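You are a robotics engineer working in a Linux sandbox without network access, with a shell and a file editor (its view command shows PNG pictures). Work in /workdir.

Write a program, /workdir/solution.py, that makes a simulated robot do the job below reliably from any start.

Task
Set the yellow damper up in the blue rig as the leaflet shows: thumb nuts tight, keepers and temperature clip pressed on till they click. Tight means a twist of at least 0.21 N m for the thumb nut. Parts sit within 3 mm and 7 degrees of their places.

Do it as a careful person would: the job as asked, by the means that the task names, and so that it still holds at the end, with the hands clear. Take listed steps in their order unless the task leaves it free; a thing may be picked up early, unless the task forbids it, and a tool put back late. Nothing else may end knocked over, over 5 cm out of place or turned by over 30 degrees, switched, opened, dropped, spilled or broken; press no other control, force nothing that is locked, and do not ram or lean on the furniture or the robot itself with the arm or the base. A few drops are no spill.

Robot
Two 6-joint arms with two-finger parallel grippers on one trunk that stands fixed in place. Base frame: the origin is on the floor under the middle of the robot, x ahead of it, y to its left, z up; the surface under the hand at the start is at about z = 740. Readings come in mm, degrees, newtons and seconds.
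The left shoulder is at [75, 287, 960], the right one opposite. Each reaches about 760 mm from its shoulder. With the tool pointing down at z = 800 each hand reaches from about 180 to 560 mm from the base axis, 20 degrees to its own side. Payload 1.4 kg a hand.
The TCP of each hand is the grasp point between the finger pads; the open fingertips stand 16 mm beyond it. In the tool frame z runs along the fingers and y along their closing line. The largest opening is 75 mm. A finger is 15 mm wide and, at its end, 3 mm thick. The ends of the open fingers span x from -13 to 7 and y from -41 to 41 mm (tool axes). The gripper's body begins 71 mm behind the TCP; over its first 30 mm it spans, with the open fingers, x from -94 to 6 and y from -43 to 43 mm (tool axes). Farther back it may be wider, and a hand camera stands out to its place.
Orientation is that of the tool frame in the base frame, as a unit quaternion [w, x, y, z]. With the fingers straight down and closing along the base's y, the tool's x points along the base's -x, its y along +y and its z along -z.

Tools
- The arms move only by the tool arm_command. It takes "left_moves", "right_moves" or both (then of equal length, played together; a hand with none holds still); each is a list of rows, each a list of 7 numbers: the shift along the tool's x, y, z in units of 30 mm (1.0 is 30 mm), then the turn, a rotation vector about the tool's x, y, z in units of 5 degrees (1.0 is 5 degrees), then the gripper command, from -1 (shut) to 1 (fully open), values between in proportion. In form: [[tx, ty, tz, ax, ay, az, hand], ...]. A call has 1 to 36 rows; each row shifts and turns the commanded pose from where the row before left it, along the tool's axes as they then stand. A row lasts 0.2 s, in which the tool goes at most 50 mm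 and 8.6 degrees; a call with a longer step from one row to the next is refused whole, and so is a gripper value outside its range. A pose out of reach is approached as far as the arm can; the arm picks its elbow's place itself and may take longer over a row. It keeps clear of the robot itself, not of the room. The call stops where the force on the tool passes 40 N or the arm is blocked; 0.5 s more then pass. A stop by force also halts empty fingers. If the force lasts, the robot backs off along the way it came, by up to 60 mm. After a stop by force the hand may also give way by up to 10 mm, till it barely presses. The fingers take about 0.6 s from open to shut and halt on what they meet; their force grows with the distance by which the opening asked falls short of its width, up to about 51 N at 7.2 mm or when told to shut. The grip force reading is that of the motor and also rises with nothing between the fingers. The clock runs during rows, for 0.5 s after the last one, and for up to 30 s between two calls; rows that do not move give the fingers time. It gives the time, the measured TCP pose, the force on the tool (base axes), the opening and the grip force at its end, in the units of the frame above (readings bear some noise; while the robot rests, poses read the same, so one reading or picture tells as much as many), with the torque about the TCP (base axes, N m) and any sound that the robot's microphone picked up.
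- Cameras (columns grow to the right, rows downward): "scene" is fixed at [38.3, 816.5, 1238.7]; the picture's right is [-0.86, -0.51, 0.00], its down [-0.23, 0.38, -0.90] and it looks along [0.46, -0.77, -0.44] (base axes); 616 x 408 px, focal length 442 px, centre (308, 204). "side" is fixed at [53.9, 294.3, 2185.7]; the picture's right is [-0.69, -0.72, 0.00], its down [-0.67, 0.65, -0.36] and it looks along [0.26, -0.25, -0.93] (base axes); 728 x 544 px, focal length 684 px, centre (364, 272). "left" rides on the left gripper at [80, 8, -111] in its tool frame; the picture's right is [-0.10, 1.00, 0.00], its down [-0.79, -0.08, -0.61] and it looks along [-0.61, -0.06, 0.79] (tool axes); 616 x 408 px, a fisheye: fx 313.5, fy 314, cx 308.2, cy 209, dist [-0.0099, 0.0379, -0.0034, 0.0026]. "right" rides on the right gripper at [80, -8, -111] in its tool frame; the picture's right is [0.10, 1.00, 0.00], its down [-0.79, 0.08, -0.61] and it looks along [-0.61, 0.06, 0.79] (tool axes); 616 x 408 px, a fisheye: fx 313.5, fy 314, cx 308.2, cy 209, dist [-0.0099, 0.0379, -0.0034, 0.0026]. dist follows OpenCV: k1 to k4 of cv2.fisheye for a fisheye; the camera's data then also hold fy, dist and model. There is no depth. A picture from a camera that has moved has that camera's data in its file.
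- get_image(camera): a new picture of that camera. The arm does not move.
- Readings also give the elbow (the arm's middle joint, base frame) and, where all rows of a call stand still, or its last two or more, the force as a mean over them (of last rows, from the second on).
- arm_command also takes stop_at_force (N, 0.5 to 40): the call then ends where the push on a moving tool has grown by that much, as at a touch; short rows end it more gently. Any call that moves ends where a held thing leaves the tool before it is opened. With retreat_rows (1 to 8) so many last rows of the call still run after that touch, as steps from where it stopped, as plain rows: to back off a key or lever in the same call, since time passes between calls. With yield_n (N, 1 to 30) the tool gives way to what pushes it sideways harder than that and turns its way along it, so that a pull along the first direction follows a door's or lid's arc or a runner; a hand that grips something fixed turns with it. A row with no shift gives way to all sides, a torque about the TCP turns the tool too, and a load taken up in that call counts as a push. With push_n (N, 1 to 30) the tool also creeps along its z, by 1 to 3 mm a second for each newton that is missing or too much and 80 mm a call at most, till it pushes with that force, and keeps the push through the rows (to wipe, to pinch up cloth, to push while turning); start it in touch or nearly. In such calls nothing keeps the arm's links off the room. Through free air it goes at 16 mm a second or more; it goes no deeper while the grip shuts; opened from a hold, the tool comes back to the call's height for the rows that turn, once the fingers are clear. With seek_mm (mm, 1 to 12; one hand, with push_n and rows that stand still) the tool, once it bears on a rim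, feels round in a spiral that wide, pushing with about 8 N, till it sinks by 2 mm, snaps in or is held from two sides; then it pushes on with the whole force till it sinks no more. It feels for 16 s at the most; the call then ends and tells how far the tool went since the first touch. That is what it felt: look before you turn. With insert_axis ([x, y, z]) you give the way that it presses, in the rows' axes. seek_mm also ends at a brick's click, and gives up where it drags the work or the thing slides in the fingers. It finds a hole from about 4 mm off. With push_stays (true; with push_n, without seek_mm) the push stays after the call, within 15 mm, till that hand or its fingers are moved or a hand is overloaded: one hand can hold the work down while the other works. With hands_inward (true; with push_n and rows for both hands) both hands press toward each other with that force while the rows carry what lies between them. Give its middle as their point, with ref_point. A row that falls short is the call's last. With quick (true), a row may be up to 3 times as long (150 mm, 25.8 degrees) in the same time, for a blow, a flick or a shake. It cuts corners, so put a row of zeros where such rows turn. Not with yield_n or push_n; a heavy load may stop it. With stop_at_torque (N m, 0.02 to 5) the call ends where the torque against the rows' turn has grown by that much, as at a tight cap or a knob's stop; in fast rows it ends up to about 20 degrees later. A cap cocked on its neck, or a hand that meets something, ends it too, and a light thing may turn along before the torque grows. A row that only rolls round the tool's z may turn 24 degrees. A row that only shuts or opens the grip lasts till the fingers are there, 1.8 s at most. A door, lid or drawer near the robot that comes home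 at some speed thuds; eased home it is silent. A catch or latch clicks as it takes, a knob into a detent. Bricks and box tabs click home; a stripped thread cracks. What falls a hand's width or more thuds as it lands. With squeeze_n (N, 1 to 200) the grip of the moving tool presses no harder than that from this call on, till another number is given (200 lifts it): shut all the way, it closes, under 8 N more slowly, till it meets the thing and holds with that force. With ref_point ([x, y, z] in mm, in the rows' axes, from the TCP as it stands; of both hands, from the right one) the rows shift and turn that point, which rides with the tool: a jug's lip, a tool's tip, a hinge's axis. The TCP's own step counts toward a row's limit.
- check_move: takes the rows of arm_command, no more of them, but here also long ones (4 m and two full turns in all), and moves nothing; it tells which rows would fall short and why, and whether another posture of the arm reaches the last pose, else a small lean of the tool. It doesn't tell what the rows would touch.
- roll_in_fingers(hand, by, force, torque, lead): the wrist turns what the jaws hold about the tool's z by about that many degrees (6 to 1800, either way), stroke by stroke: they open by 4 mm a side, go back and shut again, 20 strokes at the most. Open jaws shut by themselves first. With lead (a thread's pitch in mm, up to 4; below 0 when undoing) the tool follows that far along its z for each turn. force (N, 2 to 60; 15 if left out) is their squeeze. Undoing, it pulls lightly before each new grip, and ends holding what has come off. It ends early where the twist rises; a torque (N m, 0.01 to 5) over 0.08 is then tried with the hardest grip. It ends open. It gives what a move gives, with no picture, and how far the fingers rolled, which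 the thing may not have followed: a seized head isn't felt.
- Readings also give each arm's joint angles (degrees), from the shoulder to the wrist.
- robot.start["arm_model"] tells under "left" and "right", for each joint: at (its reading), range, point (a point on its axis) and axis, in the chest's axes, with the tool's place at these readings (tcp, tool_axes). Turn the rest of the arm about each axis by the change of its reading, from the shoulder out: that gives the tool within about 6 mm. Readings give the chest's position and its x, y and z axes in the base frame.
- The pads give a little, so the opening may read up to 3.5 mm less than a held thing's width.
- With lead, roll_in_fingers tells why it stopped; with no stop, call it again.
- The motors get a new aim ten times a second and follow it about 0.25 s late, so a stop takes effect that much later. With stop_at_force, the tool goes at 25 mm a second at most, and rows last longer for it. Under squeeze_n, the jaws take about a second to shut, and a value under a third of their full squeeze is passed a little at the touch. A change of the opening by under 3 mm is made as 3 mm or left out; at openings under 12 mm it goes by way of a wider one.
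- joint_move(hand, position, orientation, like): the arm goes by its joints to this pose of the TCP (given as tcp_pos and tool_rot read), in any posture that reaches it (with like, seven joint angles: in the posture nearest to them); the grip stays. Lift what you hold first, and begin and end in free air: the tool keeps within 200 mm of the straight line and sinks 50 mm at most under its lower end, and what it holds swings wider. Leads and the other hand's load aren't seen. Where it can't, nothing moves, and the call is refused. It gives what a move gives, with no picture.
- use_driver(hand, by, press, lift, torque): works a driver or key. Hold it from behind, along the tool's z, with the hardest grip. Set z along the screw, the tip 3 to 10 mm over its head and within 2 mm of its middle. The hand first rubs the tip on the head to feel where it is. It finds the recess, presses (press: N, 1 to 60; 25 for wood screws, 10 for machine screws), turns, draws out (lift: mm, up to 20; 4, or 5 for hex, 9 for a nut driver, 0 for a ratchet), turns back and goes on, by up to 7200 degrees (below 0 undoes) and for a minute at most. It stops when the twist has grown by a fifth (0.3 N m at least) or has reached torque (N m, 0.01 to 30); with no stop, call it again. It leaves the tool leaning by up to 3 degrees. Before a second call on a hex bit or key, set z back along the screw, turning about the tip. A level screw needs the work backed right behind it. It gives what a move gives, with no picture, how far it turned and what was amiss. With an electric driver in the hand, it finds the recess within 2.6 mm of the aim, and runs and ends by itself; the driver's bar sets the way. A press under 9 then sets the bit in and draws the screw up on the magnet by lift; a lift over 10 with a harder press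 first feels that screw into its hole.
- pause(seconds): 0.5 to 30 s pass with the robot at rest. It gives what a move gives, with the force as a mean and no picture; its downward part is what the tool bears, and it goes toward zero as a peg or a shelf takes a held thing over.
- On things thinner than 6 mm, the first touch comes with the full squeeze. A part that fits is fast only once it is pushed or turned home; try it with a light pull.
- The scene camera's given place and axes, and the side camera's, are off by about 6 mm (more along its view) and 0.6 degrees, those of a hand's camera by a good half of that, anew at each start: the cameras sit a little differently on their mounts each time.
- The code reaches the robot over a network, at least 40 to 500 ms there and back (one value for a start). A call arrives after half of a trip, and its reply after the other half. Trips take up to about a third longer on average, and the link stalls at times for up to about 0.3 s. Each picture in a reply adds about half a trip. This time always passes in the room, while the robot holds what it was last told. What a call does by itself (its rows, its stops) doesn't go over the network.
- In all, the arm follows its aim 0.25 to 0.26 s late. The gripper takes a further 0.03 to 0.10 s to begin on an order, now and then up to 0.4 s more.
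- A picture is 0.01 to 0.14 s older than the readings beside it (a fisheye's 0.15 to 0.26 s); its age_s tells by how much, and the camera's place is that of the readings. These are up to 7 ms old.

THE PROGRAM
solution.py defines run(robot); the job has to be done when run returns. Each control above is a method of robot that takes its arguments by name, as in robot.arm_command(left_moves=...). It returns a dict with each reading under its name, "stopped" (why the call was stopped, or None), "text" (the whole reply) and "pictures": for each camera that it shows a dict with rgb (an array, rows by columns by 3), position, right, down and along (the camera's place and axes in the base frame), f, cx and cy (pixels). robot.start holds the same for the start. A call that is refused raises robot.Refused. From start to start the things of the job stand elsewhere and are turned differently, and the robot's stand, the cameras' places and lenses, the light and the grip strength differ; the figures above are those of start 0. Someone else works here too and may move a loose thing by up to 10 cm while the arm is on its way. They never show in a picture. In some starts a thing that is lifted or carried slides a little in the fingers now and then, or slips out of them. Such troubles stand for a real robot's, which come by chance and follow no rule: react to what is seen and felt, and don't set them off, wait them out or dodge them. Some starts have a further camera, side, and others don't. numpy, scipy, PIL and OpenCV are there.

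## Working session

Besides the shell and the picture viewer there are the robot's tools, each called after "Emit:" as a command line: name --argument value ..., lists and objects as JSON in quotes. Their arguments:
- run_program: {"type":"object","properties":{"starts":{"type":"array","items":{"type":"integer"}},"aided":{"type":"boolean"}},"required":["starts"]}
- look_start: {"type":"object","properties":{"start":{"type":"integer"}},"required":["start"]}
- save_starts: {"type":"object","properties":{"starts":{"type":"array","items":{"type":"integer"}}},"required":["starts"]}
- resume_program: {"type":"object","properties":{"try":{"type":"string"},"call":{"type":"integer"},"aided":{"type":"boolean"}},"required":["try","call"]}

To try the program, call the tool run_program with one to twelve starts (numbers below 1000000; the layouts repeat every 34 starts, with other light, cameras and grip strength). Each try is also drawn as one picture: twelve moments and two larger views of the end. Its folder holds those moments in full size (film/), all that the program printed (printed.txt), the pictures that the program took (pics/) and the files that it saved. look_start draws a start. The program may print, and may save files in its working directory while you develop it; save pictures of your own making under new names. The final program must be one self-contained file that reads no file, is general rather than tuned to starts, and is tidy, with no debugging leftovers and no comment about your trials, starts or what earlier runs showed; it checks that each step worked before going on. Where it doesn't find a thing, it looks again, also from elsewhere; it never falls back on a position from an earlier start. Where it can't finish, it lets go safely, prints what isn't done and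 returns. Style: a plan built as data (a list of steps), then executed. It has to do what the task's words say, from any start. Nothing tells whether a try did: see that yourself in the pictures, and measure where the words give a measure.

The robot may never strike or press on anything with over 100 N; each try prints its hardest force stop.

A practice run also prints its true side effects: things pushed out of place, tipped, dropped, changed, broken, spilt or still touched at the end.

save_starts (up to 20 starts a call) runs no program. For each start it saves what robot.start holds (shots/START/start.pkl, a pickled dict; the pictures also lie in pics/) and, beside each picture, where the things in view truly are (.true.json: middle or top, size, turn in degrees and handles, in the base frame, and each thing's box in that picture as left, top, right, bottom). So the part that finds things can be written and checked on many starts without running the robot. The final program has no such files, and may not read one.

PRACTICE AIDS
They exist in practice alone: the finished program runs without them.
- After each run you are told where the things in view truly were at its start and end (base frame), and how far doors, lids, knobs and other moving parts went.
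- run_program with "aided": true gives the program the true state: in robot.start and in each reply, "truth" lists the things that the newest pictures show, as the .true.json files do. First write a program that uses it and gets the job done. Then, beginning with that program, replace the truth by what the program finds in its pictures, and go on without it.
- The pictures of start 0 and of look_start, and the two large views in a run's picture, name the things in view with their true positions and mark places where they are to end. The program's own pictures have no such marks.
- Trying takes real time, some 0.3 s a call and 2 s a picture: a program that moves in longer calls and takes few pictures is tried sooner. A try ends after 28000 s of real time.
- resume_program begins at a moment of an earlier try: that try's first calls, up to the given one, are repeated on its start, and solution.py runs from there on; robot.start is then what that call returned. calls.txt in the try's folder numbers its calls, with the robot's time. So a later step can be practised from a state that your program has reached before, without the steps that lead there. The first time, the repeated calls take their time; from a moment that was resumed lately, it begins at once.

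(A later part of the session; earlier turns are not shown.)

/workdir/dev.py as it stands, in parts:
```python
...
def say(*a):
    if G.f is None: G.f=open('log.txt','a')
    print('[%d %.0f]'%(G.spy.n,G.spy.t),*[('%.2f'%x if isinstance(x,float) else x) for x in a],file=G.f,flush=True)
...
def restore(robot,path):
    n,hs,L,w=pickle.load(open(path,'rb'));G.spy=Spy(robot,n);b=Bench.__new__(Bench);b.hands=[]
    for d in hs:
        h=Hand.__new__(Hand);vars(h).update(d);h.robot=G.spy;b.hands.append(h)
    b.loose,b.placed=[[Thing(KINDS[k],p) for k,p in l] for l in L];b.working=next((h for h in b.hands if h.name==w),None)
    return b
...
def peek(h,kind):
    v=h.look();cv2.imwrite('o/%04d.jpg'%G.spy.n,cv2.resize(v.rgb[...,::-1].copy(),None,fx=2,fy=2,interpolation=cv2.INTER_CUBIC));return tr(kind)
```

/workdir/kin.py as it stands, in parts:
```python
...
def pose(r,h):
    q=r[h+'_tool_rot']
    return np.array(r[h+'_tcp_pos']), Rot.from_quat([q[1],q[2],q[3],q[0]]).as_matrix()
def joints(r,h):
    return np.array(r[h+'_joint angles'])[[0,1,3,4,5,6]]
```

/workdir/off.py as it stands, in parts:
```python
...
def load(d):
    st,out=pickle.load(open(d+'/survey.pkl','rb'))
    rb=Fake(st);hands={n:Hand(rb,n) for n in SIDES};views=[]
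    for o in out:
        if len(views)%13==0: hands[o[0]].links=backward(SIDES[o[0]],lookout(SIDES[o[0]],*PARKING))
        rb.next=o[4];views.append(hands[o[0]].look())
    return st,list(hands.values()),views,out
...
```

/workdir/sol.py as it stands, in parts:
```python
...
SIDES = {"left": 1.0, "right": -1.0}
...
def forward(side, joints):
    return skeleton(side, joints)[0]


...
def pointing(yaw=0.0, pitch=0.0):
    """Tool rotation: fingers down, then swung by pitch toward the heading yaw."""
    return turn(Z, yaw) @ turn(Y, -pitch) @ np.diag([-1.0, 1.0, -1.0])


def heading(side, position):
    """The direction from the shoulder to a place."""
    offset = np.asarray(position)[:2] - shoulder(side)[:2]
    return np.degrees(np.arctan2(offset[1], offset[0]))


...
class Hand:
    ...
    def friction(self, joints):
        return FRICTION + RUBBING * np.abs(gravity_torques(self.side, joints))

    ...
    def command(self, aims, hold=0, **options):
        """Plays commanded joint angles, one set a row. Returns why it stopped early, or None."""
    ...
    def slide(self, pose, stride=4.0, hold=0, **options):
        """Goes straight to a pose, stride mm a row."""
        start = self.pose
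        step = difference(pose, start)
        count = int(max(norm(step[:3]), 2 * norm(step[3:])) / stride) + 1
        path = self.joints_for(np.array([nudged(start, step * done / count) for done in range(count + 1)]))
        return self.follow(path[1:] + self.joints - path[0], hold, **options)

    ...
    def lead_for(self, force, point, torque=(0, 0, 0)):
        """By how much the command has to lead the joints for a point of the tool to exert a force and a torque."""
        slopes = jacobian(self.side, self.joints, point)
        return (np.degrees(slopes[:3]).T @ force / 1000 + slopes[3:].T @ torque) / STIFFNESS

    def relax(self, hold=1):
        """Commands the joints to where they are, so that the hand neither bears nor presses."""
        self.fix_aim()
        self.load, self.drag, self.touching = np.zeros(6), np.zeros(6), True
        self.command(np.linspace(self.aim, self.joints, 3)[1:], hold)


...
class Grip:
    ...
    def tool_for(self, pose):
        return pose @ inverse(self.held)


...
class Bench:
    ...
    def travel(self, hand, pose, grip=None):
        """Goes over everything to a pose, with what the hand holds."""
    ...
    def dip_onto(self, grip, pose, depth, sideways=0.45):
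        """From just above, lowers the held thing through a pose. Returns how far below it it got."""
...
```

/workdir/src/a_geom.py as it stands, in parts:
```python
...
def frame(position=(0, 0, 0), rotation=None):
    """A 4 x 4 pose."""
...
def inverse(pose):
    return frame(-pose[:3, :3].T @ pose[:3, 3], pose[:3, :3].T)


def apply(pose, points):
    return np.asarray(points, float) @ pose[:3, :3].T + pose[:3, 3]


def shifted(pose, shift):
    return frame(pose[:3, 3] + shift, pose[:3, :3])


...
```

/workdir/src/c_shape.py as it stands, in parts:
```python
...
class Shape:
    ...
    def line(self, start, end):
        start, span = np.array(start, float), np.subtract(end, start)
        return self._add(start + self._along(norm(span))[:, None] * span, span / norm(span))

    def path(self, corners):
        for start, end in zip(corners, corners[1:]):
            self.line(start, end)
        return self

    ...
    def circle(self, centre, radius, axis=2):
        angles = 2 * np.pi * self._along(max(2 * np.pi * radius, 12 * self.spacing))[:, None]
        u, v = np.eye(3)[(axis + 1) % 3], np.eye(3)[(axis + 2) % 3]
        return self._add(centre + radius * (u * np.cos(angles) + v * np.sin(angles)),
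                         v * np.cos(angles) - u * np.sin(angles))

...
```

```bash
cd /workdir && cat runs/025_start0/log.txt | cut -c1-230; grep -v '[}] $' runs/025_start0/calls.log | cut -c1-400
```

```text
[577 975] 2 1.2 None T [ 0.    0.09 -0.18] F [ 0.4  0.7 -0.1] lead [ 0.28  0.6  -0.23  0.31  0.93  1.43] ['left_mean force: [0.0, 0.24, 0.24]']
[578 976] 4 2.8 None T [ 0.11  0.07 -0.19] F [-2.7  0.7 -0.4] lead [ 0.32  0.87 -0.36  0.5   1.12  1.78] ['left_mean force: [-1.49, 0.94, 0.22]']
[579 978] 6 5.2 None T [-0.02  0.05 -0.16] F [-4.2  1.5  0.3] lead [ 0.31  1.06 -0.56  0.67  0.98  1.44] ['left_mean force: [-3.91, 2.18, -0.07]']
[580 979] 8 6.9 None T [ 0.08  0.07 -0.24] F [-2.3  1.5  0.3] lead [ 0.32  1.03 -0.67  0.79  1.04  1.69] ['left_mean force: [-2.45, 1.28, 0.52]']
[581 981] 12 11.3 None T [-0.02 -0.18 -0.14] F [-3.9  2.1  0.6] lead [ 0.31  1.29 -0.76  0.6   0.86  1.31] ['left_mean force: [-4.53, 2.06, 0.18]']
[582 982] 20 19.4 None T [-0.01 -0.15 -0.14] F [-4.1  2.1 -0.3] lead [ 0.38  1.23 -0.61  0.44  0.93  1.29] ['left_mean force: [-5.12, 1.97, -0.08]']
[583 984] 30 30.0 None T [-0.15 -0.14 -0.12] F [-5.4  2.5  0.3] lead [ 0.39  1.34 -0.79  0.62  0.72  0.75] ['left_mean force: [-4.58, 2.47, -0.27]']
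[584 986] 40 40.0 None T [ 0.01  0.14 -0.06] F [-4.   1.1  0.8] lead [ 0.37  1.66 -1.4   1.08  0.61  0.77] ['left_mean force: [-4.15, 2.17, -0.06]']
[586 987] ([513.0, 125.0, 831.0], -149.0, 0, [823.0, 839.0])
[587 989] 36 36.5 None T [-0.19 -0.11  0.08] F [ 3.  -0.3 -0.2] lead [ 0.05 -1.1   0.9  -0.79 -0.9  -1.08] ['left_mean force: [2.4, -0.39, 0.5]']
[588 990] 33 33.4 None T [-0.19 -0.02  0.07] F [ 3.2 -0.7 -0.6] lead [ 0.13 -1.19  0.76 -0.63 -0.78 -0.91] ['left_mean force: [3.77, -0.86, 0.12]']
[589 992] 30 30.7 None T [-0.23  0.01  0.05] F [ 3.  -0.3  0.9] lead [ 0.02 -1.28  0.94 -0.8  -1.03 -1.33] ['left_mean force: [3.87, -0.57, 1.6]']
[590 993] 27 27.8 None T [-0.05 -0.09  0.12] F [ 2.6 -1.9  1.3] lead [-0.16 -1.42  1.2  -0.96 -0.86 -1.24] ['left_mean force: [3.3, -1.26, 1.02]']
[591 994] 24 24.6 None T [-0.18 -0.03  0.14] F [ 4.3 -0.4  0.7] lead [-0.03 -1.32  0.97 -0.72 -0.94 -1.22] ['left_mean force: [4.22, -1.14, 0.64]']
[592 996] 21 21.9 None T [-0.15  0.03  0.15] F [ 4.9 -1.1  0.8] lead [-0.12 -1.36  1.02 -0.76 -1.   -1.4 ] ['left_mean force: [3.89, -1.03, 0.68]']
[593 997] 18 18.7 None T [-0.12  0.1   0.15] F [ 3.8 -0.6  0.6] lead [-0.05 -1.31  0.91 -0.65 -0.89 -1.27] ['left_mean force: [4.56, -1.28, 0.54]']
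[594 999] 15 16.0 None T [-0.11  0.13  0.16] F [ 4.8 -1.5  0.4] lead [-0.12 -1.29  0.87 -0.61 -1.   -1.62] ['left_mean force: [4.6, -1.15, 0.86]']
[595 1000] 12 12.9 None T [-0.06  0.1   0.17] F [ 4.5 -1.6  0.9] lead [-0.18 -1.29  0.88 -0.58 -0.94 -1.36] ['left_mean force: [4.36, -1.34, 0.49]']
[596 1002] 9 10.1 None T [-0.05  0.19  0.17] F [ 4.6 -1.4  1.4] lead [-0.13 -1.07  0.71 -0.42 -1.06 -1.71] ['left_mean force: [4.57, -1.39, 1.45]']
[597 1003] 6 7.3 None T [-0.07  0.08  0.17] F [-0.4  0.1  0.1] lead [-0.23  0.16  0.1   0.01 -1.1  -1.85] ['left_mean force: [0.07, 0.05, -0.92]']
[598 1004] 3 4.3 None T [-0.14  0.    0.24] F [ 0.6 -0.3  0.3] lead [-0.23 -0.08  0.42  0.17 -1.07 -1.87] ['left_mean force: [1.07, -0.28, 0.29]']
[599 1006] 0 1.3 None T [-0.08 -0.02  0.24] F [ 0.8 -1.  -0.2] lead [-0.25  0.08  0.34  0.81 -1.03 -1.8 ] ['left_mean force: [0.93, -0.47, 0.4]']
[601 1007] ([513.0, 125.0, 831.0], 172.0, 0, [823.0, 839.0])
[602 1009] -3 -1.8 None T [-0.01  0.02  0.27] F [-3.3  0.9 -0.1] lead [-0.22  0.62 -0.27  0.8  -0.97 -1.74] ['left_mean force: [-1.98, 0.03, -0.47]']
[603 1010] -6 -4.7 None T [-0.01  0.07  0.27] F [-4.6  0.1  0.5] lead [-0.26  1.42 -0.99  0.86 -1.11 -1.88] ['left_mean force: [-3.87, 1.02, -0.05]']
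[604 1012] -9 -7.5 None T [0.04 0.08 0.28] F [-4.4  1.2  0.1] lead [-0.29  1.45 -1.06  0.97 -1.16 -2.12] ['left_mean force: [-4.19, 0.95, -0.23]']
[605 1013] -12 -10.5 None T [-0.05  0.    0.32] F [-4.8  0.6 -0.5] lead [-0.31  1.43 -1.03  0.96 -1.15 -2.08] ['left_mean force: [-4.51, 1.18, -0.11]']
[606 1014] -15 -13.1 None T [-0.05 -0.09  0.32] F [-4.8  0.6 -0.4] lead [-0.33  1.41 -0.99  0.97 -1.27 -2.53] ['left_mean force: [-4.94, 0.9, 0.04]']
[607 1016] -18 -16.0 None T [-0.07 -0.06  0.36] F [-4.9  1.3 -0.4] lead [-0.34  1.31 -0.78  0.75 -1.27 -2.6 ] ['left_mean force: [-5.06, 0.61, 0.15]']
[608 1017] -21 -18.9 None T [ 0.02 -0.24  0.4 ] F [-4.4 -0.4  0.2] lead [-0.35  1.11 -0.47  0.5  -1.36 -2.67] ['left_mean force: [-4.73, 0.28, 0.43]']
[610 1019] ([513.0, 125.0, 831.0], 152.0, 0, [823.0, 839.0])
[611 1020] -24 -21.8 None T [0.07 0.1  0.44] F [-0.9  0.1  0.2] lead [-0.37  0.48 -0.39  0.87 -1.41 -2.87] ['left_mean force: [-1.67, -0.49, 0.34]']
[612 1022] -27 -24.9 None T [ 0.11 -0.14  0.42] F [-4.9  0.3  0.5] lead [-0.35  1.36 -0.94  1.   -1.31 -2.77] ['left_mean force: [-4.65, 0.12, -0.09]']
[613 1023] -30 -27.6 None T [ 0.11 -0.05  0.47] F [-6.1  0.8  0.4] lead [-0.39  1.32 -0.86  0.96 -1.4  -3.1 ] ['left_mean force: [-4.73, 0.29, -0.09]']
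[614 1025] -33 -30.4 None T [ 0.15 -0.04  0.51] F [-4.4 -0.3  0.7] lead [-0.37  1.26 -0.73  0.9  -1.37 -3.34] ['left_mean force: [-5.59, -0.23, 0.14]']
[615 1026] -36 -32.9 None T [0.11 0.07 0.54] F [-4.5 -0.4  0.7] lead [-0.37  1.62 -1.42  1.65 -1.4  -3.79] ['left_mean force: [-4.01, -0.4, 0.13]']
[616 1028] -39 -36.0 None T [0.16 0.06 0.6 ] F [-3.4 -1.2  0.3] lead [-0.34  1.51 -1.21  1.45 -1.27 -3.77] ['left_mean force: [-4.87, -0.29, 0.1]']
[617 1029] -42 -38.7 None T [0.1  0.07 0.62] F [-3.9  0.5  0.7] lead [-0.33  1.74 -1.65  1.93 -1.21 -4.06] ['left_mean force: [-4.74, -0.27, 0.29]']
[618 1030] -45 -41.6 None T [0.11 0.06 0.67] F [-3.9 -1.2 -0.4] lead [-0.36  1.77 -1.69  2.01 -1.24 -4.27] ['left_mean force: [-4.36, -0.56, -0.29]']
[619 1032] -48 -44.5 None T [ 0.09 -0.17  0.71] F [-4.9 -0.9 -0.6] lead [-0.41  1.66 -1.47  1.82 -1.27 -4.4 ] ['left_mean force: [-5.24, -0.54, 0.25]']
[620 1033] -51 -47.4 None T [ 0.15 -0.08  0.74] F [-4.5 -1.8  0.2] lead [-0.43  1.68 -1.48  1.85 -1.27 -4.55] ['left_mean force: [-5.18, -0.5, 0.0]']
[622 1034] ([513.0, 125.0, 831.0], 127.0, 0, [823.0, 839.0])
```

```bash
cd /workdir
cat > solution.py <<'E'
import sys; sys.path.insert(0,'/workdir')
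from ex import *
def run(robot):
    b=restore(robot,'/workdir/runs/022_start0/n0.pkl');h=b.hands[0]
    held,w,goal,target=pickle.load(open('/workdir/runs/022_start0/g.pkl','rb'))
    th=max([t for t in b.loose if t.kind is NUT],key=lambda t:t.pose[1,3]);g=Grip(h,th,held,w);p=held[:3,3];c=g.pose.copy()
    def wiggle(F):
        q=h.joints.copy();P=[]
        for d in (0*X,X,-X,Y,-Y,0*X):
            h.touching=True;h.command([q+h.lead_for(F*d-5*Z,p)],2);P.append(g.pose[:3,3]-c[:3,3])
        say('wiggle',F,*P);say(peek(h,NUT)[0])
    wiggle(4);wiggle(6)
    for off in [(2,0),(0,3),(-4,0),(0,-5)]:
        h.relax();h.slide(g.tool_for(shifted(c,12*Z)),hold=1);say('lifted',g.pose[:3,3]-c[:3,3],peek(h,NUT)[0])
        say('off',off,'sunk',b.dip_onto(g,shifted(c,(*off,1.5)),6),g.pose[:3,3]-c[:3,3],peek(h,NUT)[0])
        wiggle(5)
E
```

```text
(no output)
```

Emit:
resume_program --try "022_start0" --call 450 --aided true

```text
start 0: the program ran to its end; ended at 858 s after 113 calls; force stops 0; side effects: w rig nut0 is still touched; picture: runs/026_start0/film.png
truly, at the start (base frame, mm): load cell middle [594.0, 312.0, 775.0], turned -65.0 degrees; crosshead block middle [373.0, -368.0, 775.0], turned 142.0 degrees; test damper middle [298.0, -68.0, 758.0], turned -89.0 degrees; eye spacer middle [378.0, 448.0, 746.0], turned 140.0 degrees; eye bush middle [646.0, 138.0, 753.0], turned 30.0 degrees; eye washer middle [413.0, 335.0, 760.0], turned -57.0 degrees; load weight middle [560.0, -331.0, 747.0], turned 106.0 degrees; eye spacer middle [398.0, -213.0, 746.0], turned -94.0 degrees; eye bush middle [413.0, -89.0, 753.0], turned -24.0 degrees; eye washer middle [446.0, 285.0, 760.0], turned -57.0 degrees; load weight middle [468.0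, -519.0, 747.0], turned 161.0 degrees; stroke sensor middle [350.0, -67.0, 748.0], turned -88.0 degrees; load saddle middle [723.0, -280.0, 762.0], turned 171.0 degrees; thumb nut middle [474.0, 434.0, 748.0], turned 126.0 degrees; sensor keeper middle [339.0, 119.0, 747.0], turned -66.0 degrees; thumb nut middle [629.0, -270.0, 748.0], turned 53.0 degrees
truly, at the end (base frame, mm): load cell middle [514.0, 155.0, 796.0], turned -91.0 degrees; crosshead block middle [515.0, -137.0, 795.0], turned -90.0 degrees; test damper middle [515.0, 0.0, 802.0], turned -89.0 degrees; eye spacer middle [513.0, 125.0, 786.0], turned 82.0 degrees; eye bush middle [514.0, 125.0, 807.0], turned -2.0 degrees; eye washer middle [514.0, 125.0, 822.0], turned 179.0 degrees; load weight middle [560.0, -331.0, 747.0], turned 106.0 degrees; eye spacer middle [515.0, -125.0, 786.0], turned -94.0 degrees; eye bush middle [516.0, -125.0, 806.0], turned -31.0 degrees; eye washer middle [516.0, -125.0, 821.0], turned -152.0 degrees; load weight middle [468.0, -519.0, 747.0], turned 161.0 degrees; stroke sensor middle [350.0, -67.0, 748.0], turned -88.0 degrees; load saddle middle [723.0, -280.0, 762.0], turned 171.0 degrees; thumb nut middle [514.0, 124.0, 838.0], turned 91.0 degrees; sensor keeper middle [339.0, 119.0, 747.0], turned -66.0 degrees; thumb nut middle [629.0, -270.0, 748.0], turned 53.0 degrees
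```

```bash
cd /workdir && cat runs/026_start0/log.txt | cut -c1-260; grep -v '[}] $' runs/026_start0/calls.log | cut -c1-400
```

```text
[456 732] wiggle 4 [-0.16  0.06 -0.15] [ 0.56  0.46 -0.05] [-2.63  0.89 -0.62] [-0.65  2.11 -0.35] [-0.96 -1.13 -0.22] [-1.08 -0.18 -0.68]
[458 733] ([513.0, 125.0, 838.0], 95.0, 0, [830.0, 846.0])
[464 741] wiggle 6 [-1.08 -0.18 -0.68] [ 3.47  0.11 -0.08] [-1.15  0.15 -1.4 ] [ 0.99  3.2  -1.19] [ 0.89 -2.23 -0.52] [ 1.47 -0.69 -0.51]
[466 742] ([516.0, 125.0, 838.0], 95.0, 0, [830.0, 846.0])
[470 747] lifted [ 0.9  -0.13  1.12] ([514.0, 125.0, 838.0], 95.0, 0, [830.0, 846.0])
[474 753] dip [ 0.03 -0.21  0.  ] [5.15 0.18 0.34 0.06] -> [ 3.57 -1.28 -0.28] [-4.6  1.9  3. ]
[476 754] off (2, 0) sunk 0.28 [ 5.57 -1.28  1.22] ([519.0, 124.0, 839.0], 94.0, 1, [831.0, 847.0])
[482 762] wiggle 5 [ 5.41 -1.21  1.  ] [26.08 -3.62  5.38] [-3.53  0.58 -1.46] [-1.18  2.07 -1.2 ] [-1.53 -1.86 -1.07] [-1.09 -0.71 -1.06]
[484 764] ([513.0, 125.0, 838.0], 91.0, 0, [830.0, 846.0])
[488 768] lifted [-0.75  0.01  1.08] ([513.0, 125.0, 838.0], 91.0, 1, [830.0, 846.0])
[499 782] dip [-0.25 -0.42  0.  ] [ 1.6  -0.37 -0.24  0.17] -> [-0.01 -0.48  0.73] [ 0.6 -3.3 -3.7]
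[501 784] off (0, 3) sunk -0.73 [-0.01  2.52  2.23] ([513.0, 126.0, 839.0], 91.0, 1, [831.0, 848.0])
[507 792] wiggle 5 [0.76 1.98 0.04] [2.63 1.37 0.42] [-1.46  1.13 -0.62] [ 0.68  2.49 -0.34] [ 0.14 -1.52 -0.19] [ 0.54 -0.27 -0.2 ]
[509 794] ([514.0, 125.0, 838.0], 90.0, 0, [830.0, 846.0])
[513 798] lifted [-0.03  0.21  0.81] ([513.0, 125.0, 838.0], 90.0, 0, [830.0, 846.0])
[524 812] dip [-0.04  0.14  0.  ] [2.05 0.25 0.3  0.12] -> [ 1.23 -0.72  1.03] [ 0.   2.6 -7.7]
[526 813] off (-4, 0) sunk -1.03 [-2.77 -0.72  2.53] ([512.0, 125.0, 840.0], 91.0, 2, [831.0, 848.0])
[532 822] wiggle 5 [-1.69 -0.49  0.88] [1.26 0.1  1.06] [-2.9   0.16 -0.37] [-1.06  2.34 -0.27] [-0.93 -2.06 -0.03] [-0.67 -1.38 -0.02]
[534 823] ([514.0, 125.0, 838.0], 91.0, 1, [830.0, 846.0])
[538 827] lifted [-0.39  0.11  0.85] ([513.0, 125.0, 838.0], 91.0, 0, [830.0, 846.0])
[553 847] dip [-1.26  1.06  0.  ] [ 2.    0.38 -0.05 -0.12] -> [-0.83  0.99  0.82] [-2.8  5.  -3.9]
[555 848] off (0, -5) sunk -0.82 [-0.83 -4.01  2.32] ([513.0, 124.0, 839.0], 91.0, 1, [831.0, 847.0])
[561 857] wiggle 5 [-0.6  -2.27  0.39] [ 1.56 -1.28  0.63] [-2.13 -1.17 -0.44] [-0.52  1.35 -0.45] [-0.47 -2.92 -0.24] [-0.19 -2.18 -0.22]
[563 858] ([514.0, 124.0, 838.0], 91.0, 0, [830.0, 846.0])
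```

```bash
cd /workdir
cat > mv.py <<'E'
import sys,pickle,glob,numpy as np
np.set_printoptions(suppress=True,precision=2,linewidth=220,floatmode='fixed',sign=' ')
def moves(d):
    f=open(glob.glob('runs/'+d)[0]+'/moves.pkl','rb');R=[]
    try:
        while 1: R.append(pickle.load(f))
    except EOFError: pass
    return R
if __name__=='__main__':
    a,b=map(int,sys.argv[2:4])
    for r in moves(sys.argv[1]):
        if a<=r['n']<=b: print(r['n'],len(r['aims']),'daim',r['aims'][-1]-r['a0'],'dq',r['q1']-r['q0'],'lead',r['aims'][-1]-r['q1'])
E
python mv.py 022_start0 422 450
```

```text
422 26 daim [-60.81 -16.39  38.96   1.57   2.14  -1.74] dq [-60.50 -16.54  36.44   3.27   1.50  -1.40] lead [-0.30 -1.31  0.54 -0.29  0.50 -0.45]
425 5 daim [-0.15  4.49  1.39 -3.76 -0.87  0.98] dq [-0.10  1.68  1.40 -3.13 -0.10  0.20] lead [-0.34  1.51  0.51 -0.93 -0.27  0.33]
426 5 daim [-0.05  2.28  0.54 -2.86 -0.86  0.55] dq [-0.14  2.28  1.03 -3.07 -0.59  0.30] lead [-0.25  1.50  0.03 -0.72 -0.55  0.59]
427 1 daim [ 0.00 -2.96  0.00 -0.35  1.77 -1.45] dq [ 0.02 -0.33  0.02 -0.47  0.59 -0.20] lead [-0.27 -1.13  0.01 -0.60  0.63 -0.66]
428 1 daim [ 0.00  0.00  0.00  0.00  0.00  0.00] dq [-0.02 -0.16  0.26 -0.41  0.01 -0.00] lead [-0.26 -0.97 -0.25 -0.18  0.62 -0.66]
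429 6 daim [ 0.09 -3.96 -3.13  6.76  0.01  0.13] dq [ 0.08 -3.45 -1.89  5.79  0.17 -0.09] lead [-0.24 -1.48 -1.49  0.78  0.46 -0.44]
432 16 daim [ 40.17   5.54 -21.62  18.71   2.86   9.89] dq [ 39.70   2.68 -23.35  20.26   2.70   9.00] lead [ 0.24  1.36  0.36 -1.04  0.61  0.45]
435 2 daim [-0.64  1.21 -2.61  1.76  0.16 -1.31] dq [-0.25  0.93 -0.31  0.03  0.22 -0.10] lead [-0.14  1.60 -1.98  0.72  0.55 -0.76]
438 1 daim [-0.45  0.77 -0.59  0.14 -0.83 -0.37] dq [-0.08  0.57 -0.28  0.04 -0.11 -0.50] lead [-0.53  1.78 -2.21  0.82 -0.27 -0.63]
439 1 daim [-0.11  0.00 -0.00 -1.72  0.00  1.15] dq [-0.16  0.37 -0.80  0.01 -0.01  0.10] lead [-0.48  1.41 -1.41 -0.91 -0.26  0.41]
440 1 daim [ 0.00 -0.00  0.00  1.98 -0.69  0.40] dq [-0.06 -0.04 -0.02  0.40 -0.28  0.40] lead [-0.43  1.44 -1.39  0.67 -0.67  0.42]
441 1 daim [ 0.00 -0.00  0.00  0.19  1.36  0.00] dq [-0.01  0.04 -0.03  0.16  0.30 -0.00] lead [-0.42  1.41 -1.36  0.70  0.39  0.42]
442 1 daim [ 1.13 -0.00  0.00  0.07  0.00  0.00] dq [ 0.43 -0.02  0.03  0.24  0.19  0.00] lead [ 0.27  1.43 -1.39  0.53  0.20  0.42]
443 1 daim [ 0.00  0.00 -0.00 -1.71 -1.42  0.00] dq [-0.01  0.00  0.02 -0.38 -0.40  0.10] lead [ 0.29  1.43 -1.41 -0.79 -0.82  0.32]
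444 1 daim [-1.14 -0.00  0.00  1.42  1.40 -1.06] dq [-0.57  0.10 -0.12  0.38  0.19 -0.20] lead [-0.28  1.33 -1.29  0.25  0.39 -0.54]
445 1 daim [ 1.26  0.00 -0.00 -1.46 -1.40  0.00] dq [ 0.56 -0.05  0.04 -0.89 -0.19 -0.10] lead [ 0.42  1.38 -1.33 -0.33 -0.83 -0.44]
446 1 daim [-1.12 -0.00  0.00  2.15  0.00  0.00] dq [-0.39  0.06 -0.06  1.16 -0.20  0.00] lead [-0.31  1.32 -1.27  0.65 -0.62 -0.44]
447 4 daim [ 0.00  1.42  0.01  0.00  0.00  0.00] dq [ 0.02  0.72 -0.08 -0.29  0.09 -0.10] lead [-0.33  2.02 -1.19  0.94 -0.72 -0.34]
448 1 daim [ 0.00  0.74  0.00  0.00  0.00  0.00] dq [-0.03  0.25 -0.42  0.40 -0.09 -0.00] lead [-0.29  2.51 -0.77  0.54 -0.63 -0.34]
```

```bash
cd /workdir && cat > solution.py <<'E'
import sys; sys.path.insert(0,'/workdir')
from ex import *
def run(robot):
    b=restore(robot,'/workdir/runs/020_start0/c0.pkl');rng=np.random.default_rng(0)
    for h,pitch,y in zip(b.hands,(22,15),(147,-103)):
        p=np.array([0,y,150.]);b.travel(h,frame(p,pointing(heading(h.side,apply(inverse(h.base),p))+20,pitch)));q0=h.joints.copy();f=h.friction(q0)
        for mode in range(4):
          for k in range(40):
            rows=(1,4)[mode%2];aim=h.aim.copy() if mode<2 else h.joints.copy()
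            for j in (0,3,4,5):
                if rng.random()<.5:
                    s=np.sign(q0[j]-h.joints[j]+rng.normal()*.3);aim[j]=h.joints[j]+s*(f[j]+rng.uniform(-.2,.45)*(.5 if j==0 else 1))
            h.command(np.linspace(h.aim,aim,rows+1)[1:],2)
        h.relax()
E
```

```text
(no output)
```

Emit:
resume_program --try "020_start0" --call 84

```text
start 0: the program ran to its end; ended at 680 s after 326 calls; force stops 0; side effects: none; picture: runs/027_start0/film.png
truly, at the start (base frame, mm): load cell middle [594.0, 312.0, 775.0], turned -65.0 degrees; crosshead block middle [373.0, -368.0, 775.0], turned 142.0 degrees; test damper middle [298.0, -68.0, 758.0], turned -89.0 degrees; eye spacer middle [378.0, 448.0, 746.0], turned 140.0 degrees; eye bush middle [646.0, 138.0, 753.0], turned 30.0 degrees; eye washer middle [413.0, 335.0, 760.0], turned -57.0 degrees; load weight middle [560.0, -331.0, 747.0], turned 106.0 degrees; eye spacer middle [398.0, -213.0, 746.0], turned -94.0 degrees; eye bush middle [413.0, -89.0, 753.0], turned -24.0 degrees; eye washer middle [446.0, 285.0, 760.0], turned -57.0 degrees; load weight middle [468.0, -519.0, 747.0], turned 161.0 degrees; stroke sensor middle [350.0, -67.0, 748.0], turned -88.0 degrees; load saddle middle [723.0, -280.0, 762.0], turned 171.0 degrees; thumb nut middle [474.0, 434.0, 748.0], turned 126.0 degrees; sensor keeper middle [339.0, 119.0, 747.0], turned -66.0 degrees; thumb nut middle [629.0, -270.0, 748.0], turned 53.0 degrees
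truly, at the end (base frame, mm): load cell middle [594.0, 312.0, 775.0], turned -65.0 degrees; crosshead block middle [373.0, -368.0, 775.0], turned 142.0 degrees; test damper middle [298.0, -68.0, 758.0], turned -89.0 degrees; eye spacer middle [378.0, 448.0, 746.0], turned 140.0 degrees; eye bush middle [646.0, 138.0, 753.0], turned 30.0 degrees; eye washer middle [413.0, 335.0, 760.0], turned -57.0 degrees; load weight middle [560.0, -331.0, 747.0], turned 106.0 degrees; eye spacer middle [398.0, -213.0, 746.0], turned -94.0 degrees; eye bush middle [413.0, -89.0, 753.0], turned -24.0 degrees; eye washer middle [446.0, 285.0, 760.0], turned -57.0 degrees; load weight middle [468.0, -519.0, 747.0], turned 161.0 degrees; stroke sensor middle [350.0, -67.0, 748.0], turned -88.0 degrees; load saddle middle [723.0, -280.0, 762.0], turned 171.0 degrees; thumb nut middle [474.0, 434.0, 748.0], turned 126.0 degrees; sensor keeper middle [339.0, 119.0, 747.0], turned -66.0 degrees; thumb nut middle [629.0, -270.0, 748.0], turned 53.0 degrees
```

```bash
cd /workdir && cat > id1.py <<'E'
from mv import *
import cv2
R=[r for r in moves('027*') if r['hold']==2]
W=380;im=np.full((4*250,4*W,3),255,np.uint8)
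for hi,hand in enumerate(('left','right')):
  S=[r for r in R if r['hand']==hand]
  for ji,j in enumerate((0,3,4,5)):
    for k,r in enumerate(S):
        mode=k//40;u=r['aims'][-1][j]-r['q0'][j];dq=r['q1'][j]-r['q0'][j];sc=2 if j==0 else 1
        row=hi*2+mode//2;o=np.array([ji*W+W//2,row*250+125])
        same=abs(r['aims'][-1][j]-r['a0'][j])<1e-9
        cv2.circle(im,tuple((o+np.array([u*130,-dq*130])*sc).astype(int)),3,(0,160,0) if same else ((0,0,255),(255,0,0))[mode%2],-1)
        if k%40==0:
            for t in np.arange(-1.5,1.6,.5):
                cv2.line(im,(int(o[0]+t*130),o[1]-120),(int(o[0]+t*130),o[1]+120),(200,200,200)) if abs(t)<1.4 else 0
                if abs(t)<1: cv2.line(im,(o[0]-185,int(o[1]+t*130)),(o[0]+185,int(o[1]+t*130)),(200,200,200))
            cv2.putText(im,'%s J%d %s'%(hand,j+1,('keep','relax')[mode//2]),(o[0]-180,o[1]-105),0,.5,(0,0,0))
cv2.imwrite('v/a.png',im)
E
python id1.py
```

```text
(no output)
```

View /workdir/v/a.png

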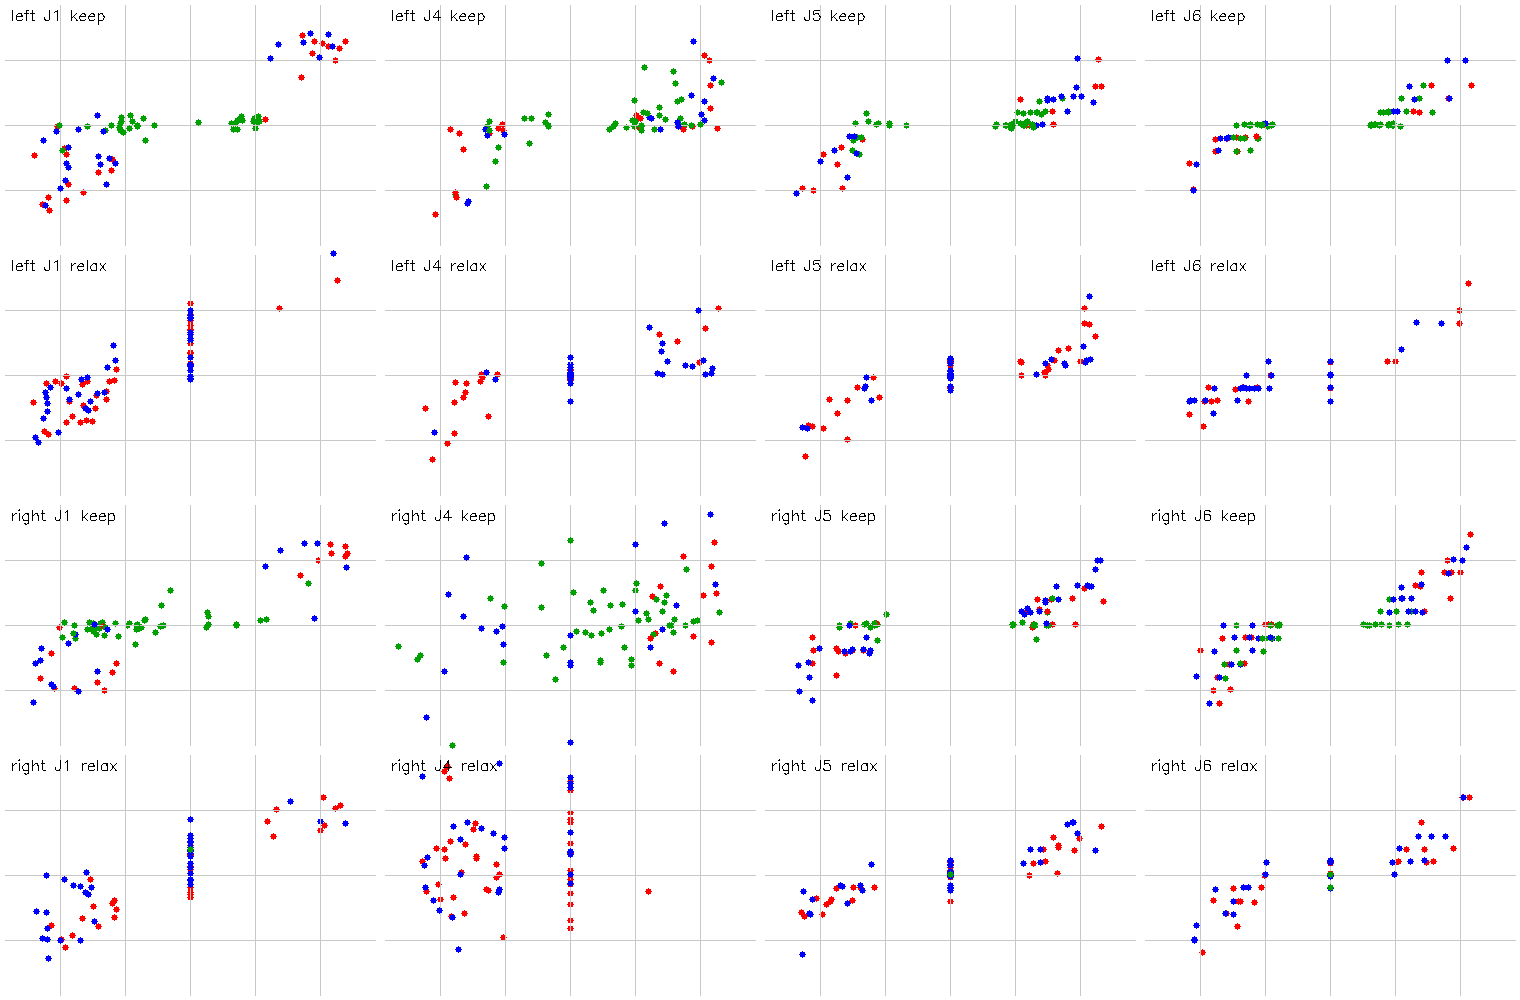

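```bash
cd /workdir && python - <<'E'
from mv import *
R=[r for r in moves('027*') if r['hold']==2]
for a,b in((84,96),(170,184),(250,262)):
  for r in R[a:b]: print(r['n'],r['hand'][0],len(r['aims']),'u',r['aims'][-1]-r['q0'],'dq',r['q1']-r['q0'],'F',r['F'])
  print()
E
```

```text
170 l 1 u [-0.40  0.00  0.00  0.69  0.84  0.00] dq [-0.17 -0.01  0.01  0.31  0.19  0.00] F [-0.70  0.30  0.40]
171 l 1 u [-0.29  0.00  0.00  0.00 -1.06 -0.91] dq [-0.02  0.02 -0.01 -0.03 -0.39 -0.20] F [ 2.20 -0.40  1.10]
172 l 1 u [-0.31  0.00  0.00  0.00  0.00  0.00] dq [-0.02  0.01 -0.00 -0.01  0.11  0.10] F [-0.10 -0.90  0.40]
173 l 1 u [ 0.00  0.00  0.00 -0.79  0.00  0.00] dq [ 0.21 -0.04  0.01 -0.07  0.10 -0.00] F [ 0.70 -0.10 -0.60]
174 l 1 u [-0.42  0.00  0.00  0.00  0.55  0.00] dq [-0.18 -0.05  0.06 -0.01 -0.01  0.00] F [ 2.90 -0.80 -0.30]
175 l 1 u [ 0.34  0.00  0.00  0.00 -0.93  0.00] dq [ 0.26  0.05 -0.03  0.04 -0.19 -0.01] F [ 0.30 -0.10  0.70]
176 l 1 u [-0.45  0.00  0.00  0.00  0.00  0.00] dq [-0.16 -0.01 -0.00  0.00  0.09  0.00] F [ 0.10  0.60  0.30]
177 l 1 u [ 0.00  0.00  0.00  0.00 -0.79  1.00] dq [ 0.08  0.02 -0.01 -0.02 -0.49  0.50] F [-0.40  1.00 -0.90]
178 l 1 u [-0.41  0.00  0.00  0.00  0.91  0.00] dq [-0.12 -0.02  0.01  0.02  0.21 -0.10] F [-0.90  1.40 -0.20]
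179 l 1 u [-0.42  0.00  0.00 -0.68  0.00  0.00] dq [-0.04  0.01 -0.01 -0.02 -0.02  0.01] F [-1.20 -0.10 -0.90]
180 l 1 u [-0.60  0.00  0.00  0.00 -0.71 -0.93] dq [-0.10  0.02 -0.05  0.03 -0.10 -0.10] F [-1.20  0.10 -0.70]
181 l 1 u [ 0.00  0.00  0.00 -0.81 -1.09 -1.08] dq [ 0.27 -0.00  0.06 -0.13 -0.39 -0.31] F [-0.10  0.50  1.20]

259 r 1 u [ 0.54  1.96 -2.18  1.13 -0.85  0.29] dq [ 0.31  0.21 -0.34  0.24 -0.00 -0.00] F [-4.20 -1.90 -1.50]
260 r 1 u [-0.52  1.75 -1.84  0.89 -0.85  0.66] dq [-0.25 -0.03 -0.02 -0.01 -0.02  0.30] F [-3.70 -1.60 -0.20]
261 r 1 u [-0.28  1.78 -1.82  0.90 -0.56  0.91] dq [-0.04  0.24 -0.46  0.42  0.01  0.50] F [-5.40 -2.30 -1.20]
262 r 1 u [-0.23  1.54 -1.35  0.47 -0.58 -0.82] dq [ 0.01 -0.30  0.59 -0.31 -0.00 -0.10] F [-2.80 -0.90  0.00]
263 r 1 u [-0.24  1.85 -1.94  0.78 -0.58 -0.72] dq [ 0.00  0.00  0.00  0.00  0.00  0.00] F [-2.20 -1.00  0.10]
264 r 1 u [ 0.60  1.85 -1.94  1.09 -0.58 -0.72] dq [ 0.27  0.20 -0.37  0.45  0.01 -0.20] F [-4.50 -3.30 -0.60]
265 r 1 u [-0.45  1.65 -1.58  0.64  1.03 -0.77] dq [-0.24 -0.06  0.17 -0.07  0.28 -0.50] F [-4.20 -1.90 -1.00]
266 r 1 u [-0.20  1.71 -1.75  0.71  0.75  1.00] dq [ 0.00  0.12 -0.24  0.11  0.10  0.40] F [-4.30 -1.30 -0.50]
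267 r 1 u [-0.21  1.59 -1.51  0.60  0.64  0.60] dq [-0.00  0.03 -0.05  0.04  0.00  0.00] F [-4.70 -2.00 -0.50]
268 r 1 u [-0.20  1.56 -1.45 -0.96 -0.75 -0.90] dq [-0.02 -0.25  0.50 -1.13 -0.19 -0.50] F [-1.50 -1.20  0.60]
269 r 1 u [ 0.49  1.81 -1.95  0.17  0.69 -0.39] dq [ 0.25 -0.03  0.00 -0.08  0.12 -0.00] F [-2.50 -1.10 -0.20]
270 r 1 u [ 0.60  1.84 -1.96  0.25 -0.81  0.88] dq [ 0.26 -0.04  0.13 -0.06 -0.22  0.40] F [-0.80 -0.30  0.80]
271 r 1 u [-0.30  1.88 -2.09  0.31 -0.73 -0.45] dq [-0.18  0.13 -0.25  0.15 -0.01  0.00] F [-1.80 -1.00  0.00]
272 r 1 u [-0.11  1.75 -1.84  0.16 -1.06 -0.45] dq [-0.00  0.20 -0.42  0.17 -0.30 -0.00] F [-3.30 -0.20 -0.10]

339 r 1 u [ 0.00  0.00  0.00 -0.83  0.72  0.00] dq [ 0.00 -0.01 -0.02  0.02  0.20  0.01] F [-4.00 -2.20 -1.90]
340 r 1 u [-0.45  0.00  0.00 -0.63 -0.91 -0.58] dq [-0.23 -0.04 -0.16 -0.12 -0.19 -0.21] F [-1.90 -0.30 -0.30]
341 r 1 u [ 0.30  0.00  0.00  0.00  0.00  0.00] dq [ 0.21 -0.07  0.09 -0.07 -0.00  0.00] F [-1.70 -0.60 -0.50]
342 r 1 u [-0.29  0.00  0.00 -0.72  0.65  0.00] dq [-0.16  0.07 -0.20  0.12  0.09  0.00] F [-3.70 -0.10 -0.90]
343 r 1 u [ 0.33  0.00  0.00  0.00 -1.03  1.02] dq [ 0.25  0.10 -0.23  0.16 -0.18  0.59] F [-1.50 -0.30 -0.50]
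344 r 1 u [ 0.00  0.00  0.00 -0.72  0.96  0.00] dq [-0.08  0.19 -0.33  0.14  0.19  0.00] F [-3.20 -0.70 -0.20]
345 r 1 u [-0.28  0.00  0.00  0.00 -1.12 -0.52] dq [-0.13  0.15 -0.34  0.48 -0.32 -0.10] F [-3.80 -1.40 -1.90]
346 r 1 u [ 0.32  0.00  0.00 -0.64  0.00 -0.69] dq [ 0.15 -0.11  0.19 -0.11  0.02 -0.21] F [-3.00 -1.60 -1.60]
347 r 1 u [ 0.00  0.00  0.00 -0.81 -0.69  0.00] dq [-0.02 -0.26  0.52 -0.30 -0.09 -0.00] F [-2.30 -1.00 -0.70]
348 r 1 u [ 0.00  0.00  0.00 -0.97  0.80  0.00] dq [ 0.03  0.23 -0.49  0.19  0.29  0.10] F [-2.70 -1.40 -0.70]
349 r 1 u [-0.35  0.00  0.00  0.00  0.61  0.00] dq [-0.20 -0.30  0.64 -0.35 -0.00  0.00] F [-2.10 -0.60 -0.80]
350 r 1 u [ 0.56  0.00  0.00  0.00  0.83  0.73] dq [ 0.26 -0.03  0.01  0.03  0.01  0.20] F [-1.60 -0.20 -0.80]
```

```bash
cd /workdir && python - <<'E'
from mv import *
import sol
R=[r for r in moves('027*')]
for r in R:
    if r['n'] in(85,86,170,171,246,247,248,249,250) or 339<=r['n']<=350 or r['n']>=408: print(r['n'],r['hand'][0],'q',r['q1'],'aim',r['aims'][-1],'tcp',sol.forward(sol.SIDES[r['hand']],r['q1'])[:3,3],r['stop'])
E
grep -E '^(24[6-9]|34[0-9]) ' runs/027_start0/calls.log | cut -c1-300; sed -n 340,343p runs/027_start0/calls.txt | cut -c1-400
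```

```text
85 l q [ 21.29  41.40  69.00  49.90  95.90  19.10] aim [ 21.47  42.91  67.55  49.32  96.52  19.55] tcp [ 515.00  125.70  888.10] None
86 l q [ 21.27  41.51  68.68  49.97  95.91  19.20] aim [ 21.47  42.91  67.55  50.41  96.52  19.55] tcp [ 516.00  125.40  888.70] None
170 l q [ 21.64  42.28  67.81  50.63  96.39  19.10] aim [ 21.42  42.29  67.81  51.01  97.03  19.10] tcp [ 515.70  123.70  886.40] None
171 l q [ 21.62  42.30  67.80  50.60  95.99  18.90] aim [ 21.35  42.28  67.81  50.63  95.33  18.19] tcp [ 515.50  122.90  886.30] None
246 l q [ 22.14  42.16  68.30  50.12  95.89  18.90] aim [ 22.00  42.17  68.31  50.12  95.80  18.90] tcp [ 513.60  118.50  885.30] None
247 l q [-64.67  11.45  97.13  71.89  89.98  -0.10] aim [-65.38  10.42  97.40  72.75  89.26  -0.64] tcp [ 178.80  551.10  957.60] None
248 r q [ 20.38  55.14  44.10  70.98  84.81 -19.60] aim [ 20.71  57.06  41.87  70.80  84.32 -19.99] tcp [ 517.50 -129.70  886.30] None
249 r q [ 20.23  55.10  44.16  70.75  84.89 -19.20] aim [ 20.09  57.06  41.87  70.80  84.32 -18.67] tcp [ 518.60 -130.60  886.40] None
250 r q [ 20.20  55.12  44.11  70.70  84.90 -19.30] aim [ 20.09  57.06  41.87  70.80  84.32 -19.85] tcp [ 519.10 -130.80  886.40] None
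339 r q [ 20.61  56.70  41.04  71.96  85.10 -19.70] aim [ 20.61  56.71  41.06  71.11  85.62 -19.70] tcp [ 522.40 -126.70  886.90] None
340 r q [ 20.38  56.66  40.89  71.84  84.91 -19.91] aim [ 20.16  56.70  41.04  71.33  84.18 -20.28] tcp [ 524.10 -127.80  887.90] None
341 r q [ 20.58  56.59  40.98  71.77  84.91 -19.90] aim [ 20.67  56.66  40.89  71.84  84.91 -19.91] tcp [ 523.50 -126.10  888.10] None
342 r q [ 20.42  56.66  40.78  71.90  84.99 -19.90] aim [ 20.29  56.59  40.98  71.06  85.55 -19.90] tcp [ 524.20 -127.60  888.40] None
343 r q [ 20.67  56.76  40.55  72.06  84.81 -19.30] aim [ 20.75  56.66  40.78  71.90  83.97 -18.88] tcp [ 523.00 -124.70  888.60] None
344 r q [ 20.60  56.94  40.22  72.20  85.00 -19.30] aim [ 20.67  56.76  40.55  71.34  85.76 -19.30] tcp [ 523.80 -125.70  888.50] None
345 r q [ 20.46  57.10  39.89  72.68  84.68 -19.40] aim [ 20.31  56.94  40.22  72.20  83.88 -19.83] tcp [ 523.00 -126.30  888.70] None
346 r q [ 20.61  56.99  40.07  72.57  84.70 -19.60] aim [ 20.78  57.10  39.89  72.04  84.68 -20.08] tcp [ 522.60 -125.30  888.80] None
347 r q [ 20.60  56.72  40.59  72.28  84.60 -19.60] aim [ 20.61  56.99  40.07  71.76  84.01 -19.60] tcp [ 522.20 -125.30  888.70] None
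348 r q [ 20.63  56.96  40.11  72.47  84.89 -19.50] aim [ 20.60  56.72  40.59  71.31  85.40 -19.60] tcp [ 523.00 -125.50  888.90] None
349 r q [ 20.43  56.65  40.75  72.12  84.89 -19.50] aim [ 20.28  56.96  40.11  72.47  85.50 -19.50] tcp [ 523.10 -127.30  888.60] None
350 r q [ 20.69  56.62  40.75  72.16  84.90 -19.30] aim [ 20.99  56.65  40.75  72.12  85.72 -18.77] tcp [ 522.10 -125.20  888.80] None
408 r q [ 20.62  70.54  23.94  76.73  84.99 -19.90] aim [ 20.53  70.72  22.14  77.85  85.54 -20.44] tcp [ 541.00 -119.40  844.20] None
410 r q [ 20.64  76.51  21.98  80.35  84.89 -19.90] aim [ 20.63  72.72  22.62  78.21  84.89 -19.80] tcp [ 519.90 -126.90  803.00] stopped in row 3 (right hand): the arm was blocked; the commanded pose is now the measured one
246 arm_command 416.6 left [513.6, 118.5, 885.3] F[-0.1, 0.2, -0.2] T[-0.02, -0.04, -0.03] w75.0 {'left_moves': 3} 
247 arm_command 422.8 left [178.8, 551.1, 957.6] F[1.6, 2.5, 1.1] T[0.06, 0.02, 0.08] w75.0 {'left_moves': 27} 
248 arm_command 429.1 right [517.5, -129.7, 886.3] F[-5.9, -2.3, -0.1] T[-0.06, -0.02, -0.02] w75.0 {'right_moves': 28} 
249 arm_command 430.4 right [518.6, -130.6, 886.4] F[-3.7, -0.7, -0.4] T[-0.08, 0.0, 0.02] w75.0 {'right_moves': 3} 
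340 arm_command 568.2 right [524.1, -127.8, 887.9] F[-1.9, -0.3, -0.3] T[-0.03, -0.01, -0.04] w75.0 {'right_moves': 3} 
341 arm_command 569.5 right [523.5, -126.1, 888.1] F[-1.7, -0.6, -0.5] T[-0.01, -0.01, 0.03] w75.0 {'right_moves': 3} 
342 arm_command 570.8 right [524.2, -127.6, 888.4] F[-3.7, -0.1, -0.9] T[0.05, 0.01, 0.0] w75.0 {'right_moves': 3} 
343 arm_command 572.0 right [523.0, -124.7, 888.6] F[-1.5, -0.3, -0.5] T[-0.04, -0.03, 0.02] w75.0 {'right_moves': 3} 
344 arm_command 573.2 right [523.8, -125.7, 888.5] F[-3.2, -0.7, -0.2] T[0.04, 0.0, 0.0] w75.0 {'right_moves': 3} 
345 arm_command 574.5 right [523.0, -126.3, 888.7] F[-3.8, -1.4, -1.9] T[-0.02, -0.04, -0.04] w75.0 {'right_moves': 3} 
346 arm_command 575.7 right [522.6, -125.3, 888.8] F[-3.0, -1.6, -1.6] T[-0.02, -0.02, -0.02] w75.0 {'right_moves': 3} 
347 arm_command 577.0 right [522.2, -125.3, 888.7] F[-2.3, -1.0, -0.7] T[-0.03, 0.0, -0.02] w75.0 {'right_moves': 3} 
348 arm_command 578.2 right [523.0, -125.5, 888.9] F[-2.7, -1.4, -0.7] T[0.05, 0.01, -0.02] w75.0 {'right_moves': 3} 
349 arm_command 579.4 right [523.1, -127.3, 888.6] F[-2.1, -0.6, -0.8] T[0.05, 0.03, -0.04] w75.0 {'right_moves': 3} 
340 568.2 s arm_command
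341 569.5 s arm_command
342 570.8 s arm_command
343 572.0 s arm_command
```

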